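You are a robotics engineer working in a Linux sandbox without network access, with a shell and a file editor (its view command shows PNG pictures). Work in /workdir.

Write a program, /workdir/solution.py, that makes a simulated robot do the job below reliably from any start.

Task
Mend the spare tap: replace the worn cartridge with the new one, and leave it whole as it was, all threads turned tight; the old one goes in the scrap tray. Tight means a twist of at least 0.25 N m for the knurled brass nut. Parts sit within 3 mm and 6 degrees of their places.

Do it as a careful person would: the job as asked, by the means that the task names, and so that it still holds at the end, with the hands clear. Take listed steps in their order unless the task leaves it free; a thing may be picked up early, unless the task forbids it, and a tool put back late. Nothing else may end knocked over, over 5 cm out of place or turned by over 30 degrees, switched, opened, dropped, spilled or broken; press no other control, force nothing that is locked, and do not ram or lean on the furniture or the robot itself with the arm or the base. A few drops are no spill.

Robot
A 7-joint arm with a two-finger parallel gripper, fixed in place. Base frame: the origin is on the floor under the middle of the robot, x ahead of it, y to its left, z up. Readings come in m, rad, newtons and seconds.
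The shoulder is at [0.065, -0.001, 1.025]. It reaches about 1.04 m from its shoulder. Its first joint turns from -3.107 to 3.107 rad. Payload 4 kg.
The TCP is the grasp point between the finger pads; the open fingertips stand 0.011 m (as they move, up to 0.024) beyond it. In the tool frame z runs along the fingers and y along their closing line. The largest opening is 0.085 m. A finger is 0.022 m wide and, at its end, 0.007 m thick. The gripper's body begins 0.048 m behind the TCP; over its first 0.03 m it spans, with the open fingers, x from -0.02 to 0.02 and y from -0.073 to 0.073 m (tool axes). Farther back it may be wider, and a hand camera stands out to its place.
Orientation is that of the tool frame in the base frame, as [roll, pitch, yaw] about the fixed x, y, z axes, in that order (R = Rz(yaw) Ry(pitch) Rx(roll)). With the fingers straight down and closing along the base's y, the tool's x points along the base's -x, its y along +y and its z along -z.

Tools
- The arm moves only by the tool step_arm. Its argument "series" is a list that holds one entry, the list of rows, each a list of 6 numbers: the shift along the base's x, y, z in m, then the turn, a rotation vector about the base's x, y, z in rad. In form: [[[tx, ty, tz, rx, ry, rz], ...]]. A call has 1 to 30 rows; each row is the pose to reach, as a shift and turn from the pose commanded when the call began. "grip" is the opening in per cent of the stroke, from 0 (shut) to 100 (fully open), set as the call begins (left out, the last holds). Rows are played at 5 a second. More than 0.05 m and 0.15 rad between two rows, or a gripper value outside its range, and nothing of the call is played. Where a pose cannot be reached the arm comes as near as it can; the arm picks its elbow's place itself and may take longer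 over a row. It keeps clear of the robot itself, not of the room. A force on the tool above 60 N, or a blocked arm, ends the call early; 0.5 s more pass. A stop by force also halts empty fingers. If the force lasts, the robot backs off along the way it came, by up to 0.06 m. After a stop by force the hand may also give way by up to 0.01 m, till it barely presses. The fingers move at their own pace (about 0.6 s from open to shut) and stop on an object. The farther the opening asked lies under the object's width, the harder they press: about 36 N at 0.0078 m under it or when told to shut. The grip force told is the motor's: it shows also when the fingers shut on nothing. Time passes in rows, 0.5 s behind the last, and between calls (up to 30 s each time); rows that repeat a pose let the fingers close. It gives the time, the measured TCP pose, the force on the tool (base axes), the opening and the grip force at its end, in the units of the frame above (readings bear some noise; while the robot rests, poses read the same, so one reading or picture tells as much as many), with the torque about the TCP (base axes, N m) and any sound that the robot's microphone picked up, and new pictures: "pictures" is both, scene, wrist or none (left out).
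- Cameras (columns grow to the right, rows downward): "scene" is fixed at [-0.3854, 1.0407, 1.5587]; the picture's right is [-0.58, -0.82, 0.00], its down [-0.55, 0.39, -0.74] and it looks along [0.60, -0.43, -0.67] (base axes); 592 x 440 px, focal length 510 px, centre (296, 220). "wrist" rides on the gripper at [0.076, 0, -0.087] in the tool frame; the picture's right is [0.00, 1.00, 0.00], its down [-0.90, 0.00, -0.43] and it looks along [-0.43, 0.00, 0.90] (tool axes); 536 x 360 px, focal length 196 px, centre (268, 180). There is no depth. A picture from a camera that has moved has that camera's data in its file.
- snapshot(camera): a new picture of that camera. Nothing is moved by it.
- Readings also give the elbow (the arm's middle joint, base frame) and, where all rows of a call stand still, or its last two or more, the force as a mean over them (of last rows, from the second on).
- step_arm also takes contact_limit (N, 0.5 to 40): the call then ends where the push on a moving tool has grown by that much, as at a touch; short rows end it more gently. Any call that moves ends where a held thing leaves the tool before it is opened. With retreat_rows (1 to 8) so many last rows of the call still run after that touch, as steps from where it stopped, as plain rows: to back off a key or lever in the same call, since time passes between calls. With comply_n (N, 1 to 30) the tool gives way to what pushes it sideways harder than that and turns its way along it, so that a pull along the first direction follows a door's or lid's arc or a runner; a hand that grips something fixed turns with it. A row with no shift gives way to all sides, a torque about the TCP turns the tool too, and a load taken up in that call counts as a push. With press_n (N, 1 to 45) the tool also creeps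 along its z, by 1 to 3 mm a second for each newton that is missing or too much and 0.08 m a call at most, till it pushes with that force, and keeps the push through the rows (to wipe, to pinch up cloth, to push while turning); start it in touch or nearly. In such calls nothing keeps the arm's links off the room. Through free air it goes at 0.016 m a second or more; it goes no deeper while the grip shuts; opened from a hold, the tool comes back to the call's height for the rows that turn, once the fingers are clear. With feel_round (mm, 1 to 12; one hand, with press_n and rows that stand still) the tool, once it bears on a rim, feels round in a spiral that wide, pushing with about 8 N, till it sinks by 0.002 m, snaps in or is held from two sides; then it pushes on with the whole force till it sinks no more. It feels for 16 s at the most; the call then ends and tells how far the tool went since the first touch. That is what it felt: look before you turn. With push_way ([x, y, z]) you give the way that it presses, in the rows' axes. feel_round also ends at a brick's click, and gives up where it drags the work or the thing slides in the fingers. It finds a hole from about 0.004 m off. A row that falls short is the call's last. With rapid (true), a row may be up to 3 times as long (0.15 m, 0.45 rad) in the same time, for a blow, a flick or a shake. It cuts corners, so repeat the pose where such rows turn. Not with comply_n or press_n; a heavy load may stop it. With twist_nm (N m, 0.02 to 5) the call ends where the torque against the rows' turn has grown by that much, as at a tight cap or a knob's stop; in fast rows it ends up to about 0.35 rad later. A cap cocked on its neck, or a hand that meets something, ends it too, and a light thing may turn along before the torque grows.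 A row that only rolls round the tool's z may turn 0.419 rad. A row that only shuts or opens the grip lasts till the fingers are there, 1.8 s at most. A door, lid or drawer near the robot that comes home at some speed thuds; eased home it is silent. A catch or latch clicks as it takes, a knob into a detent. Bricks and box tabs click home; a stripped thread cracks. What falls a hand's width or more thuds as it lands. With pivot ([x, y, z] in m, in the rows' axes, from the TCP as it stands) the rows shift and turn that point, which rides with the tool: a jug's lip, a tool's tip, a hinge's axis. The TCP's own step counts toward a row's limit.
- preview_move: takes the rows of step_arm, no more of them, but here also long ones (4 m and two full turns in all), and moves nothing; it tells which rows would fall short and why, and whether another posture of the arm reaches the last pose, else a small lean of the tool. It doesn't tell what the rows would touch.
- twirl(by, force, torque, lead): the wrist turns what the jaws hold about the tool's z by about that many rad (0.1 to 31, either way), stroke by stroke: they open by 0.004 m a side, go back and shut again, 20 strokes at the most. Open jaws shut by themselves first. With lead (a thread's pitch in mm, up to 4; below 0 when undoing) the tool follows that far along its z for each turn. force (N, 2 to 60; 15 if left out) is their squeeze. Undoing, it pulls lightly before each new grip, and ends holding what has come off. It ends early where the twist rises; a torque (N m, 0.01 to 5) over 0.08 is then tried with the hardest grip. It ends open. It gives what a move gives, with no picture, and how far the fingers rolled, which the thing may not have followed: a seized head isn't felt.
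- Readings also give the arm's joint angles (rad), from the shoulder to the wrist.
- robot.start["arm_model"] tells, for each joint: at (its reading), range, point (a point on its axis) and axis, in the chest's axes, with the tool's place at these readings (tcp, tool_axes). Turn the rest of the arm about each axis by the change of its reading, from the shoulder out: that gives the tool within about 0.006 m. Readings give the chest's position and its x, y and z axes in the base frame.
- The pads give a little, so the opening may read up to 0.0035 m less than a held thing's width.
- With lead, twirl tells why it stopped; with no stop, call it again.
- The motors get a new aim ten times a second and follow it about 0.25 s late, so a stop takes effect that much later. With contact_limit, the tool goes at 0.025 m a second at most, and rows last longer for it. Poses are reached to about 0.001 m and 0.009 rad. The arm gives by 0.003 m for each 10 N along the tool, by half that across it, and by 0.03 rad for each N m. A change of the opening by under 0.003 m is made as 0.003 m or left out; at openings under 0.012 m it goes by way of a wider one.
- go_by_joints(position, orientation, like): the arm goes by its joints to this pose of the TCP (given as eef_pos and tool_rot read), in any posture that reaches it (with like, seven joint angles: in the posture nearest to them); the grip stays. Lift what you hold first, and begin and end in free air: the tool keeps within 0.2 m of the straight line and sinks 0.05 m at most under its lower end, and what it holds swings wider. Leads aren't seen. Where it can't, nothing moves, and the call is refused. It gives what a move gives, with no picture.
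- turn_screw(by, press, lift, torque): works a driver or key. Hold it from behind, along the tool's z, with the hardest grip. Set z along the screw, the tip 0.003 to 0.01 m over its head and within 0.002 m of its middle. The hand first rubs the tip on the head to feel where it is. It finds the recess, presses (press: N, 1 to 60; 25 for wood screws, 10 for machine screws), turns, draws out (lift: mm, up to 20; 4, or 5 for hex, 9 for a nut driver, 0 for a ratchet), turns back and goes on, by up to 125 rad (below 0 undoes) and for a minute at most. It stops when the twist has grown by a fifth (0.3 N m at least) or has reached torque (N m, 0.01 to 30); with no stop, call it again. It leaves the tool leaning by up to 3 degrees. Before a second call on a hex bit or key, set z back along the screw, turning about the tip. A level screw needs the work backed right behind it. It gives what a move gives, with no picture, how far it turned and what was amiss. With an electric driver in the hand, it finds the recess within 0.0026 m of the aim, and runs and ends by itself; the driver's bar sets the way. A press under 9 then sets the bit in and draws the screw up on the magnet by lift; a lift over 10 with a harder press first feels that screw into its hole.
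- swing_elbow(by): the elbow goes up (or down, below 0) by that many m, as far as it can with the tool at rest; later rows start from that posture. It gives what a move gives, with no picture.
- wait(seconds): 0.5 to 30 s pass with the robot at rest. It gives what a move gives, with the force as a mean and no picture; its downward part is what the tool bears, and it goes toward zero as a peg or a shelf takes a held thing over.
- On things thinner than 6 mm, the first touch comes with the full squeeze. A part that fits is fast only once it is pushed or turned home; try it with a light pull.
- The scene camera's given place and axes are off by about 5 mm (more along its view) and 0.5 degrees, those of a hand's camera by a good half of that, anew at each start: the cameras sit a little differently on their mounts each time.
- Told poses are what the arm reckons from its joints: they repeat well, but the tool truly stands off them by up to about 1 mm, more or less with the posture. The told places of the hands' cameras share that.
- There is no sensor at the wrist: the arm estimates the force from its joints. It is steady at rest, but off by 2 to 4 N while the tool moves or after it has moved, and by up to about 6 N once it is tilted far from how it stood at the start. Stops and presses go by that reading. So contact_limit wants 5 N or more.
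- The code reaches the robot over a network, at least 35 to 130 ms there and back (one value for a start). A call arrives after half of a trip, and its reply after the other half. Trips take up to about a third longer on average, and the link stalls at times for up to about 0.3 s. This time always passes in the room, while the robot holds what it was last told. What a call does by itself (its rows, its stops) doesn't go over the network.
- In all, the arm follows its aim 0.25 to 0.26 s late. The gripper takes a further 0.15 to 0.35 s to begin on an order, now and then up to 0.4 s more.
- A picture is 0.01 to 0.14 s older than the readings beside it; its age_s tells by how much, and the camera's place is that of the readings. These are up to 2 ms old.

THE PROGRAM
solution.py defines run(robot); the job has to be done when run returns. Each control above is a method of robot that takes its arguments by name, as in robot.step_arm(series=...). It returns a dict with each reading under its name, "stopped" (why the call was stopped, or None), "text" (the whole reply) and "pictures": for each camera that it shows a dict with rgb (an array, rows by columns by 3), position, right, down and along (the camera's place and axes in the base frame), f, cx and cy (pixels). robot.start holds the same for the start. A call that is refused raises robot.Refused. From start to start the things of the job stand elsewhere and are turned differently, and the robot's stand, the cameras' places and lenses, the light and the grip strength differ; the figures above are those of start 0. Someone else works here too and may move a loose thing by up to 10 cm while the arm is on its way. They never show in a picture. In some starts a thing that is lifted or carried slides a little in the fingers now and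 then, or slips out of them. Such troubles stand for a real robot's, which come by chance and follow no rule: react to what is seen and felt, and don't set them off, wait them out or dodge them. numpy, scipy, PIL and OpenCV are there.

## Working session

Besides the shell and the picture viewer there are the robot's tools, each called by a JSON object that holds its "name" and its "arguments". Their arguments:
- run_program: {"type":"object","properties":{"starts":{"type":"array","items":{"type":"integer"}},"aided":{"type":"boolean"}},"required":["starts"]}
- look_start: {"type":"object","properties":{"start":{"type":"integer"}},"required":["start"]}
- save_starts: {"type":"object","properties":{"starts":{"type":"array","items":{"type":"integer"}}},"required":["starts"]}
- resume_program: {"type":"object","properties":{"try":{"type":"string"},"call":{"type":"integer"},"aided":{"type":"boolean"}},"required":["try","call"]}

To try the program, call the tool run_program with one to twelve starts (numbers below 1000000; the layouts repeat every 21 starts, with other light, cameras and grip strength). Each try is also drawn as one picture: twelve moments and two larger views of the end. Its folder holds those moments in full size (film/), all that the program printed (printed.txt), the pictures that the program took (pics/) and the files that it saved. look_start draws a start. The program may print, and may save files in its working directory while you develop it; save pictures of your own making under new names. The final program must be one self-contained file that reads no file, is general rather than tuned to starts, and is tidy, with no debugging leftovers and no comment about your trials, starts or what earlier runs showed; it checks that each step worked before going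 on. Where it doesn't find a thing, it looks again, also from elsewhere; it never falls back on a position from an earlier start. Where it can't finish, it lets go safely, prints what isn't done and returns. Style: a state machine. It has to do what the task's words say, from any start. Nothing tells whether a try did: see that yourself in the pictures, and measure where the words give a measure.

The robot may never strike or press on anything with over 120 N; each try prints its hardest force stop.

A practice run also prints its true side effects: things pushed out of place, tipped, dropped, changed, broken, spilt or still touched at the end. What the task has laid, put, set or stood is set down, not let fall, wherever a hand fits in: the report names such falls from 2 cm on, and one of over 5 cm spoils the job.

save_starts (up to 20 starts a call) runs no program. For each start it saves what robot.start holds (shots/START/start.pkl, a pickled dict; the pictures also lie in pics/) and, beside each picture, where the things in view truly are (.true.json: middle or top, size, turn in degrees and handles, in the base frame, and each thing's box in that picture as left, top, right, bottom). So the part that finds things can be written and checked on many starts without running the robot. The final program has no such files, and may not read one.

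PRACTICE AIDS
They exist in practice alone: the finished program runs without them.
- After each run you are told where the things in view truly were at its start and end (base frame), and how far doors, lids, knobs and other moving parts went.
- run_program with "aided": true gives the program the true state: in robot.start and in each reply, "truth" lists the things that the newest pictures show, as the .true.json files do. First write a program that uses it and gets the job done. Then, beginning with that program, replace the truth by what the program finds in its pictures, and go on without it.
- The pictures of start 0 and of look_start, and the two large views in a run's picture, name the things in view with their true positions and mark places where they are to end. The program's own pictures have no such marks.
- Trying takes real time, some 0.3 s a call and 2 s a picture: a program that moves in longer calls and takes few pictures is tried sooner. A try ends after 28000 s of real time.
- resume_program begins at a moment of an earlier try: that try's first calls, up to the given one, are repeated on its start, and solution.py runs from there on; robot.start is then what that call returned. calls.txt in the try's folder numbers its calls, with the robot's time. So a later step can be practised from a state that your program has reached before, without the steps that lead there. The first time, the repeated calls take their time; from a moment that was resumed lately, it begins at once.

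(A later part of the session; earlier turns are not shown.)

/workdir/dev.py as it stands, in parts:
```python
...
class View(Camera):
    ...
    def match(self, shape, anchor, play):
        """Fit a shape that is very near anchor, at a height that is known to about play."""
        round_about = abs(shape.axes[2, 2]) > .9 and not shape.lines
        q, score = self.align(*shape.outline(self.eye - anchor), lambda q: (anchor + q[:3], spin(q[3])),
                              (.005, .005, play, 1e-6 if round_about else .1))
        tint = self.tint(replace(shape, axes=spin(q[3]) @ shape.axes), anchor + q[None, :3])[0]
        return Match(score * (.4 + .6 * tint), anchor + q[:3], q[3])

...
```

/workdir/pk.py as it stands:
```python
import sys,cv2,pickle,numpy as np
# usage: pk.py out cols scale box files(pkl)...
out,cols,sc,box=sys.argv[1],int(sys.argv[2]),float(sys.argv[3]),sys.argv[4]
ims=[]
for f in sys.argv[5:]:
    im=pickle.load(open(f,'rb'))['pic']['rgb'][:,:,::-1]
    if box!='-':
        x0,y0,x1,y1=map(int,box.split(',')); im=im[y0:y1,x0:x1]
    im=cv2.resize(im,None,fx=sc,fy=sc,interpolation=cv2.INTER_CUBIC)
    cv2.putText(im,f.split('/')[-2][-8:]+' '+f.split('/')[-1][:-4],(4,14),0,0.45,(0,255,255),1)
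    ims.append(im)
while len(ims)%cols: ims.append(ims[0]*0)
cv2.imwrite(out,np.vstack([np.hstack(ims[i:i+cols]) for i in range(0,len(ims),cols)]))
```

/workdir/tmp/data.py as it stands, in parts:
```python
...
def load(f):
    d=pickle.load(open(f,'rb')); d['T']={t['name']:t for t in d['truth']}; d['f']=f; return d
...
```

View /workdir/tmp/a.png

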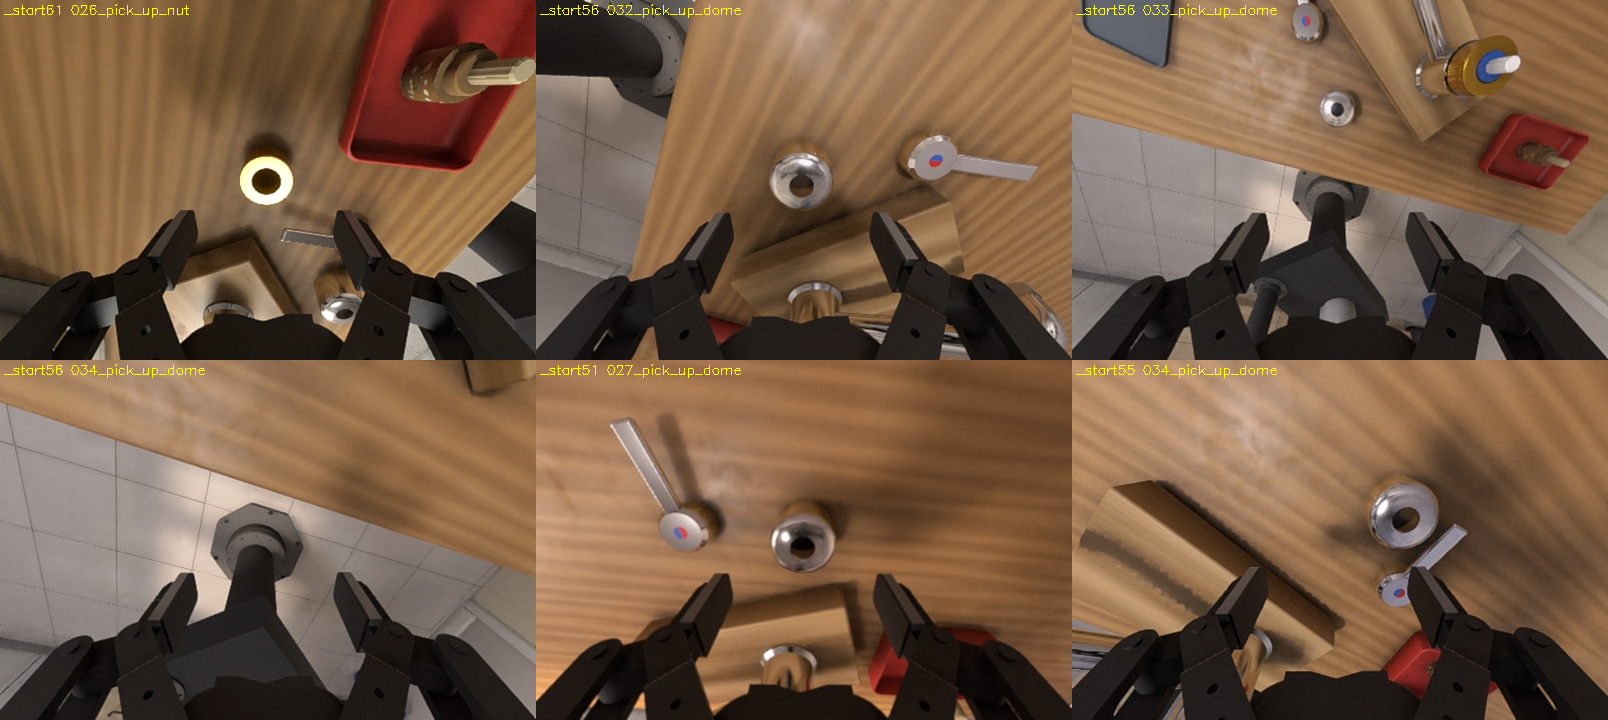

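```bash
cd /workdir && f(){ sed -n "$2p" runs/020_start$1/printed.txt | grep -v "^   search" | cut -c1-175; echo; }; f 56 72,101; f 55 72,89;  f 52 126,141
```

```text
   lowered, excess -1.9 gap 0.0348 32.5 F [0.3, 0.0, 0.2]
[323.2] pick_up new cartridge (pic 20)
   grasp turn 0.0 lean 0 release 0 ease 0.03
   rest new cartridge 0.015 False 0.4 [0.1344, 0.6008, 0.7387] 0.0 0 err [0.4, -0.2, -1.3] tilt 0 -70.0 [0.134, 0.601, 0.776] 0.2
   grasp turn 0.0 lean 0 release 0 ease 0.03
[340.5] fit new cartridge (pic 21)
   tap [0.4754, 0.4529] err [0.1, 1.6] spout err -0.5 0
   hold 0.51 d [-1.4, 0.2, 3.3] [0.7, -0.0] err [-1.5, 0.2, 1.8] tilt 1
   lowered, excess 22.6 gap 0.0344 31.8 F [0.6, 2.0, 1.1]
FIT: the new cartridge stays 23 mm above its seat
[351.9] fit new cartridge (pic 22)
   tap [0.4756, 0.4526] err [0.3, 1.3] spout err -0.6 0
   hold 0.51 d [-0.4, 0.3, 0.1] [0.6, -0.0] err [-1.3, 0.7, 1.5] tilt 1
   lowered, excess 21.7 gap 0.0344 32.4 F [-1.4, 0.2, -1.8]
FIT: the new cartridge stays 22 mm above its seat
[362.6] fit new cartridge (pic 23)
   tap [0.4757, 0.4528] err [0.4, 1.5] spout err -0.4 0
   hold 0.5 d [0.0, -0.1, 0.1] [0.6, -0.0] err [-1.5, -0.0, 1.7] tilt 1
   lowered, excess 22.8 gap 0.0344 32.7 F [0.9, -0.1, 0.1]
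FIT: the new cartridge stays 23 mm above its seat
[371.6] fit new cartridge (pic 24)
   tap [0.4756, 0.4526] err [0.3, 1.3] spout err -0.5 0
   hold 0.51 d [0.2, -0.0, 0.1] [0.7, -0.0] err [-1.3, 0.2, 1.4] tilt 1
   lowered, excess -1.7 gap 0.0344 32.3 F [0.4, 0.6, 1.5]
[384.4] inspect new cartridge (pic 25)

   lowered, excess 2.3 gap 0.0347 29.9 F [0.6, -1.1, -1.4]
[324.7] pick_up new cartridge (pic 20)
   grasp turn 0.0 lean 0 release 0 ease 0.03
   rest new cartridge 0.015 False 0.44 [0.1359, 0.6613, 0.7396] 0.0 0 err [-1.1, -0.7, -0.4] tilt 0 -94.0 [0.137, 0.662, 0.776] 0.1
   grasp turn 0.0 lean 0 release 0 ease 0.03
[344.3] fit new cartridge (pic 21)
   tap [0.3073, 0.4464] err [-1.3, 0.3] spout err -0.2 0
   hold 0.58 d [-0.2, 0.2, 2.5] [-0.1, 0.0] err [-0.0, -0.5, -0.1] tilt 0
   lowered, excess 24.3 gap 0.0344 30.1 F [1.8, -0.8, 0.4]
FIT: the new cartridge stays 24 mm above its seat
[354.4] fit new cartridge (pic 22)
   tap [0.3077, 0.4463] err [-0.8, 0.2] spout err -0.3 0
   hold 0.57 d [0.0, -0.2, -0.6] [0.1, -0.0] err [-0.0, -0.6, -0.4] tilt 0
   lowered, excess 0.4 gap 0.0344 30.1 F [1.7, -2.0, 0.8]
[365.5] inspect new cartridge (pic 23)

[551.2] pick_up dome (pic 29)
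   grasp turn 1.2 lean 0 release 0 ease 0.03
   rest dome 0.015 False 0.39 [0.3153, 0.5253, 0.7386] 0.0 0 err [2.3, 0.3, -1.4] tilt 0 -47.0 [0.313, 0.525, 0.761] 0.2
   grasp turn 1.2 lean 0 release 0 ease 0.03
[571.6] fit dome (pic 30)
   tap [0.5217, 0.4184] err [1.4, 0.8] spout err -0.2 3
   hold 0.47 d [-0.0, 0.7, 0.5] [-1.7, -0.0] err [-1.5, 0.8, 1.3] tilt 0
   lowered, excess 24.1 gap 0.056 37.7 F [-2.6, 0.7, 1.4]
FIT: the dome stays 24 mm above its seat
[585.8] fit dome (pic 31)
   tap [0.5217, 0.4182] err [1.3, 0.6] spout err -0.3 3
   hold 0.52 d [-0.5, 0.1, -0.8] [1.2, -0.0] err [-1.6, 1.0, 0.2] tilt 1
   lowered, excess -1.0 gap 0.056 38.0 F [0.2, -0.1, 2.4]
[599.3] press dome (pic 32)
```

```bash
cd /workdir && f(){ sed -n "$2p" runs/020_start$1/printed.txt | grep -v "^   search" | cut -c1-190; echo; }; f 42 24,32; f 42 157,168; f 49 45,52; f 49 109,120
```

```text
      ['heard: pop']  [0.3099, 0.5231, 0.9659]
[53.8] set_down lever (pic 8)
   spot [0.585, 0.24, 0.74] radius 0.577 edge 0.14 tall 0.443 turn 0.0 ease 0.03
   hold 0.58 d [0.0, 0.4, -1.8] [0.7, 0.1] err [-1.3, 0.5, -0.4] tilt 0
SET_DOWN: the lever slipped out of the fingers
   at [0.5851, 0.2402, 0.8653] 0.0 19.6 stopped in row 4: the held thing left the tool; the commanded pose is now the measured one ['heard: thud']
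    [{'name': 'tap lever', 'centre': [0.619, 0.113, 0.752], 'size': [0.108, 0.044, 0.033], 'yaw': 103.0, 'tilt': 176, 'foot_top_z': [0.731, 0.772]}]
[65.0] recover lever (pic 9)
[68.0] take_off dome (pic 9)

   rest lever 0.16 False 0.25 [0.6121, 0.1425, 0.742] 0.0 -78 err [0.3, -1.7, 10.0] tilt 176 103.0 [0.619, 0.113, 0.752] 0.5
   grasp turn -1.61 lean 0 release 0 ease 0.03
   rest lever 0.015 True 0.44 [0.611, 0.1435, 0.7409] 3.1 -73 err [-0.8, -0.7, 8.9] tilt 176 103.0 [0.619, 0.113, 0.752] 2.3
   grasp turn 0.0 lean -0.37 release 1.2 ease 0.03
[662.7] set_down lever (pic 36)
   spot [0.585, 0.24, 0.74] radius 0.577 edge 0.14 tall 0.443 turn 0.1 ease 0.03
   lowered, excess -0.5 gap 0.0445 29.5 F [-0.2, 1.3, -1.4]
[682.5] pick_up lever (pic 37)
   grasp turn 0.1 lean -0.37 release 1.2 ease 0.006
   rest lever 0.015 True 0.46 [0.5874, 0.2369, 0.7399] 1.6 25 err [-14.1, -7.6, 13.9] tilt 90 117.0 [0.616, 0.216, 0.757] 2.3
   grasp turn 0.01 lean -0.37 release 1.2 ease 0.011
[710.6] set_down lever (pic 38)

   roll 5.4 204.3 j -0.815 2.705 [0.4, 0.5027, 0.892] [0.9, 0.1, 0.7] 0.08 0.0488
[208.1] set_down nut (pic 12)
   spot [0.495, 0.36, 0.74] radius 0.565 edge 0.119 tall 0.385 turn -1.65 ease 0.024
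SET_DOWN: the nut slipped out of the fingers
   at [0.422, 0.4691, 0.97] 0.038 0.0 stopped in row 14: the held thing left the tool; the commanded pose is now the measured one []
    [{'name': 'knurled brass nut', 'centre': [0.458, 0.417, 0.768], 'size': [0.049, 0.049, 0.03], 'yaw': 36.0, 'tilt': 94, 'foot_top_z': [0.735, 0.801]}]
[215.0] recover nut (pic 12)

[387.8] pick_up nut (pic 26)
   grasp turn 0.0 lean 0 release 0 ease -0.084
   rest nut 0.015 True 0.17 [0.4029, 0.4856, 0.7401] 1.6 -9 err [-60.1, 67.6, 4.1] tilt 90 35.0 [0.463, 0.418, 0.764] 1.2
   rest nut 0.16 False 0.22 [0.4632, 0.4163, 0.742] 0.0 0 err [0.2, -1.7, 6.0] tilt 90 35.0 [0.463, 0.418, 0.764] 0.3
   rest nut 0.12 False 0.17 [0.4598, 0.4281, 0.7759] 0.0 0 err [-3.2, 10.1, 39.9] tilt 90 35.0 [0.463, 0.418, 0.764] 0.3
   rest nut 0.16 True 0.37 [0.4634, 0.4169, 0.742] 1.6 -55 err [0.4, -1.1, 6.0] tilt 90 35.0 [0.463, 0.418, 0.764] 6.0
   rest nut 0.12 True 0.26 [0.4521, 0.4269, 0.7759] 1.6 -68 err [-10.9, 8.9, 39.9] tilt 90 35.0 [0.463, 0.418, 0.764] 3.7
   grasp turn -1.76 lean -0.37 release 1.2 ease -0.003
   rest nut 0.015 True 0.42 [0.4622, 0.4184, 0.7409] 1.6 125 err [-0.8, 0.4, 4.9] tilt 90 35.0 [0.463, 0.418, 0.764] 1.7
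   grasp turn 1.37 lean 0 release 1.2 ease -0.025
PICK_UP: the fingers met something above the nut
   at [0.4654, 0.4165, 0.7833] 0.0665 0.0 stopped in row 3: the force on the tool changed by as much as was asked; the commanded pose now lies on the row's line, as far along as the tool got
```

```bash
cd /workdir && python pk.py tmp/a.png 3 1 - runs/020_start49/028_* runs/020_start49/029_* runs/020_start49/027_* runs/020_start42/035_* runs/020_start42/037_* runs/020_start42/039_*
```

```text
(no output)
```

View /workdir/tmp/a.png

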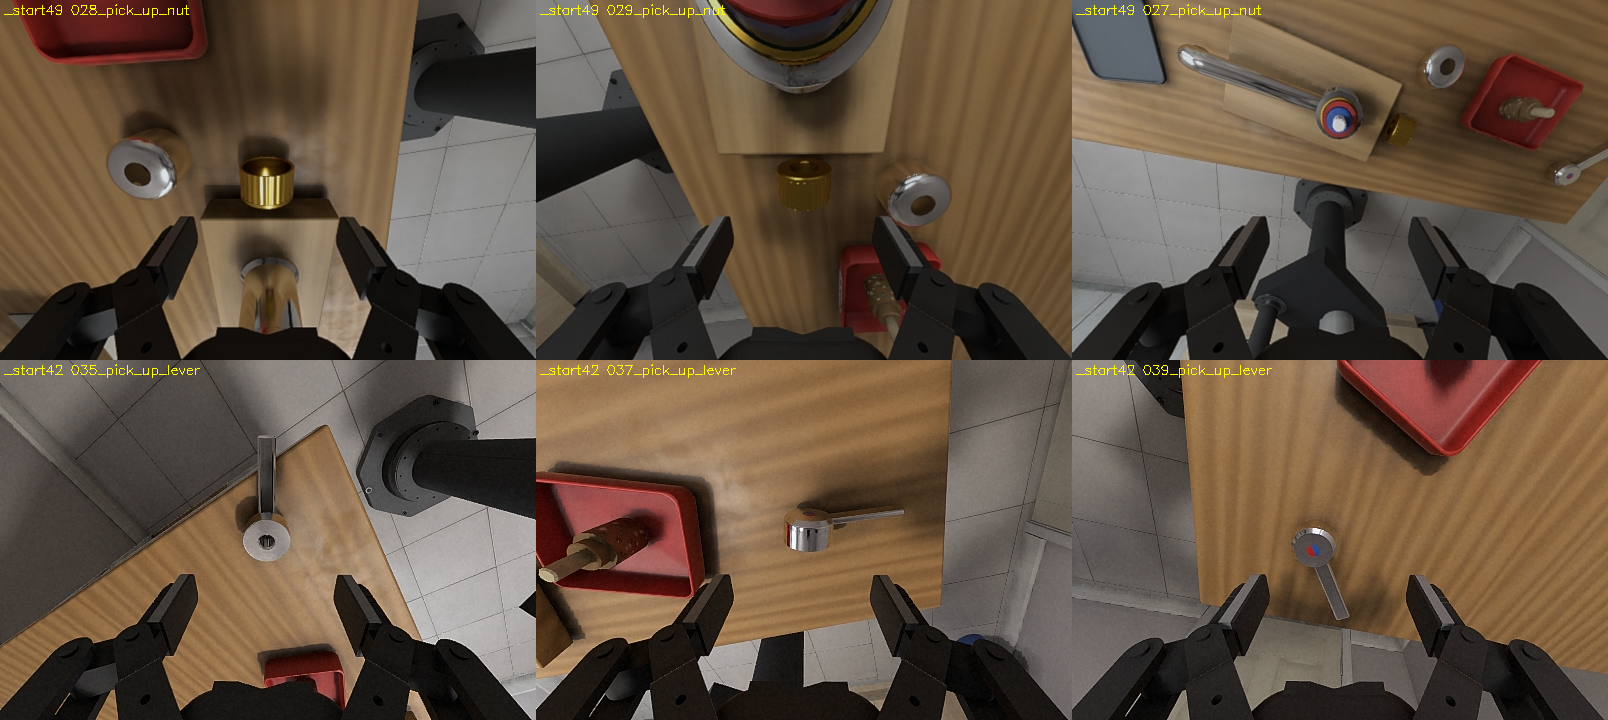

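```bash
cd /workdir
cat > tmp/t10.py <<'E'
import re,glob,numpy as np,collections
S=collections.defaultdict(list); TP=collections.defaultdict(list)
for f in glob.glob('runs/019_*/printed.txt')+glob.glob('runs/020_*/printed.txt'):
    st=None
    for l in open(f):
        m=re.match(r'\[[\d.]+\] (\w+) (\w*)',l)
        if m: st=m.groups()
        m=re.match(r'   hold ([\d.]+) d (\[.*?\]) (\[.*?\]) err (\[.*?\]) tilt (\d+)',l)
        if m: S[st[1]].append(eval(m[2])+eval(m[3])[:1]+eval(m[4])+[int(m[5])])
        m=re.match(r'   tap \[.*?\] err (\[.*?\])',l)
        if m and st[0] in('fit','take_off','inspect'): TP[f,st].append(eval(m[1]))
np.set_printoptions(precision=1,suppress=True,linewidth=150)
for k,v in S.items():
    v=np.array(v); t=v[:,:3]-v[:,4:7]
    print(k,len(v),'d',v[:,:4].mean(0),v[:,:4].std(0),'| true',np.median(t,0),t.std(0),'| err',v[:,4:7].mean(0),v[:,4:7].std(0),'tilts',np.bincount(v[:,7].astype(int)))
R=collections.defaultdict(list)
for (f,st),v in TP.items():
    base=TP.get((f,('take_off','worn')))
    if base: R[st].append(np.subtract(v[0],base[0]))
for k,v in R.items(): print(k,np.mean(v,0),np.std(v,0))
E
python tmp/t10.py; python - <<'E'
import pickle,glob
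d=pickle.load(open(glob.glob('/workdir/runs/020_start61/026_*')[0],'rb')); print(d['pic']['rgb'][180,242:256].tolist())
E
grep -n "snapshot" runs/020_start56/calls.txt | sed -n 20,22p;  grep -n "snapshot" runs/020_start49/calls.txt | sed -n 26,29p
```

```text
lever 31 d [-0.1  0.3 -0.7  1. ] [0.8 0.4 0.8 0.5] | true [ 0.4  0.1 -0.1] [0.6 0.4 1. ] | err [-0.4  0.2 -0.8] [0.7 0.5 0.8] tilts [29  1  0  1]
dome 34 d [ 0.1  0.1 -0.2  0.6] [0.7 0.4 0.9 0.8] | true [ 0.5 -0.1  0.1] [0.8 0.5 0.7] | err [-0.4  0.2 -0.2] [0.6 0.6 0.9] tilts [29  5]
nut 29 d [-0.2  0.1  0.9  0.4] [0.7 0.3 1.6 0.8] | true [0.1 0.1 0.3] [0.7 0.4 1.4] | err [-0.3  0.1  0.3] [0.4 0.5 0.6] tilts [26  3]
washer 32 d [-0.6  0.2  0.5 -0.5] [1.  0.3 1.9 1.6] | true [-0.3  0.1 -0.4] [0.8 0.4 0.8] | err [-0.3  0.2  0.7] [0.8 0.5 1.9] tilts [32]
worn 16 d [-0.6 -0.  -0.3  0.5] [0.5 0.4 0.8 0.3] | true [-0.2  0.   0.3] [0.6 0.5 0.4] | err [-0.4  0.  -0.7] [0.6 0.6 0.7] tilts [13  3]
new 32 d [ 0.1  0.1 -0.5  0.1] [0.8 0.4 1.2 0.8] | true [ 0.3 -0.2 -0.3] [0.8 0.5 1. ] | err [-0.5  0.2 -0.2] [0.7 0.5 1. ] tilts [26  6]
('take_off', 'lever') [ 0.4 -0.5] [0.5 0.4]
('take_off', 'dome') [ 0.4 -0.3] [0.5 0.5]
('take_off', 'nut') [ 0.1 -0. ] [0.5 0.3]
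('take_off', 'washer') [-0.1  0. ] [0.3 0.2]
('take_off', 'worn') [0. 0.] [0. 0.]
('fit', 'new') [-0.1  0.4] [0.3 0.3]
('inspect', 'new') [-0.2  0.3] [0.3 0.3]
('fit', 'washer') [0.2 0.2] [0.3 0.2]
('inspect', 'washer') [-0.2  0.5] [0.3 0.4]
('fit', 'nut') [0.2 0.2] [0.4 0.3]
('inspect', 'nut') [0.  0.5] [0.4 0.5]
('fit', 'dome') [0.1 0.6] [0.4 0.5]
('inspect', 'dome') [ 0.8 -0.8] [0.9 0.9]
('fit', 'lever') [0.5 0.3] [0.4 0.5]
('inspect', 'lever') [ 0.4 -0.5] [0.4 0.6]
[[254, 255, 189], [254, 255, 194], [255, 254, 202], [253, 255, 210], [255, 255, 219], [255, 255, 224], [255, 254, 227], [255, 254, 230], [255, 251, 221], [202, 183, 141], [90, 67, 21], [53, 29, 0], [58, 34, 0], [57, 35, 1]]
182:182 329.1 s snapshot
191:191 343.3 s snapshot
201:201 353.9 s snapshot
220:220 387.9 s snapshot
224:224 394.2 s snapshot
227:227 398.0 s snapshot
230:230 414.4 s snapshot
```

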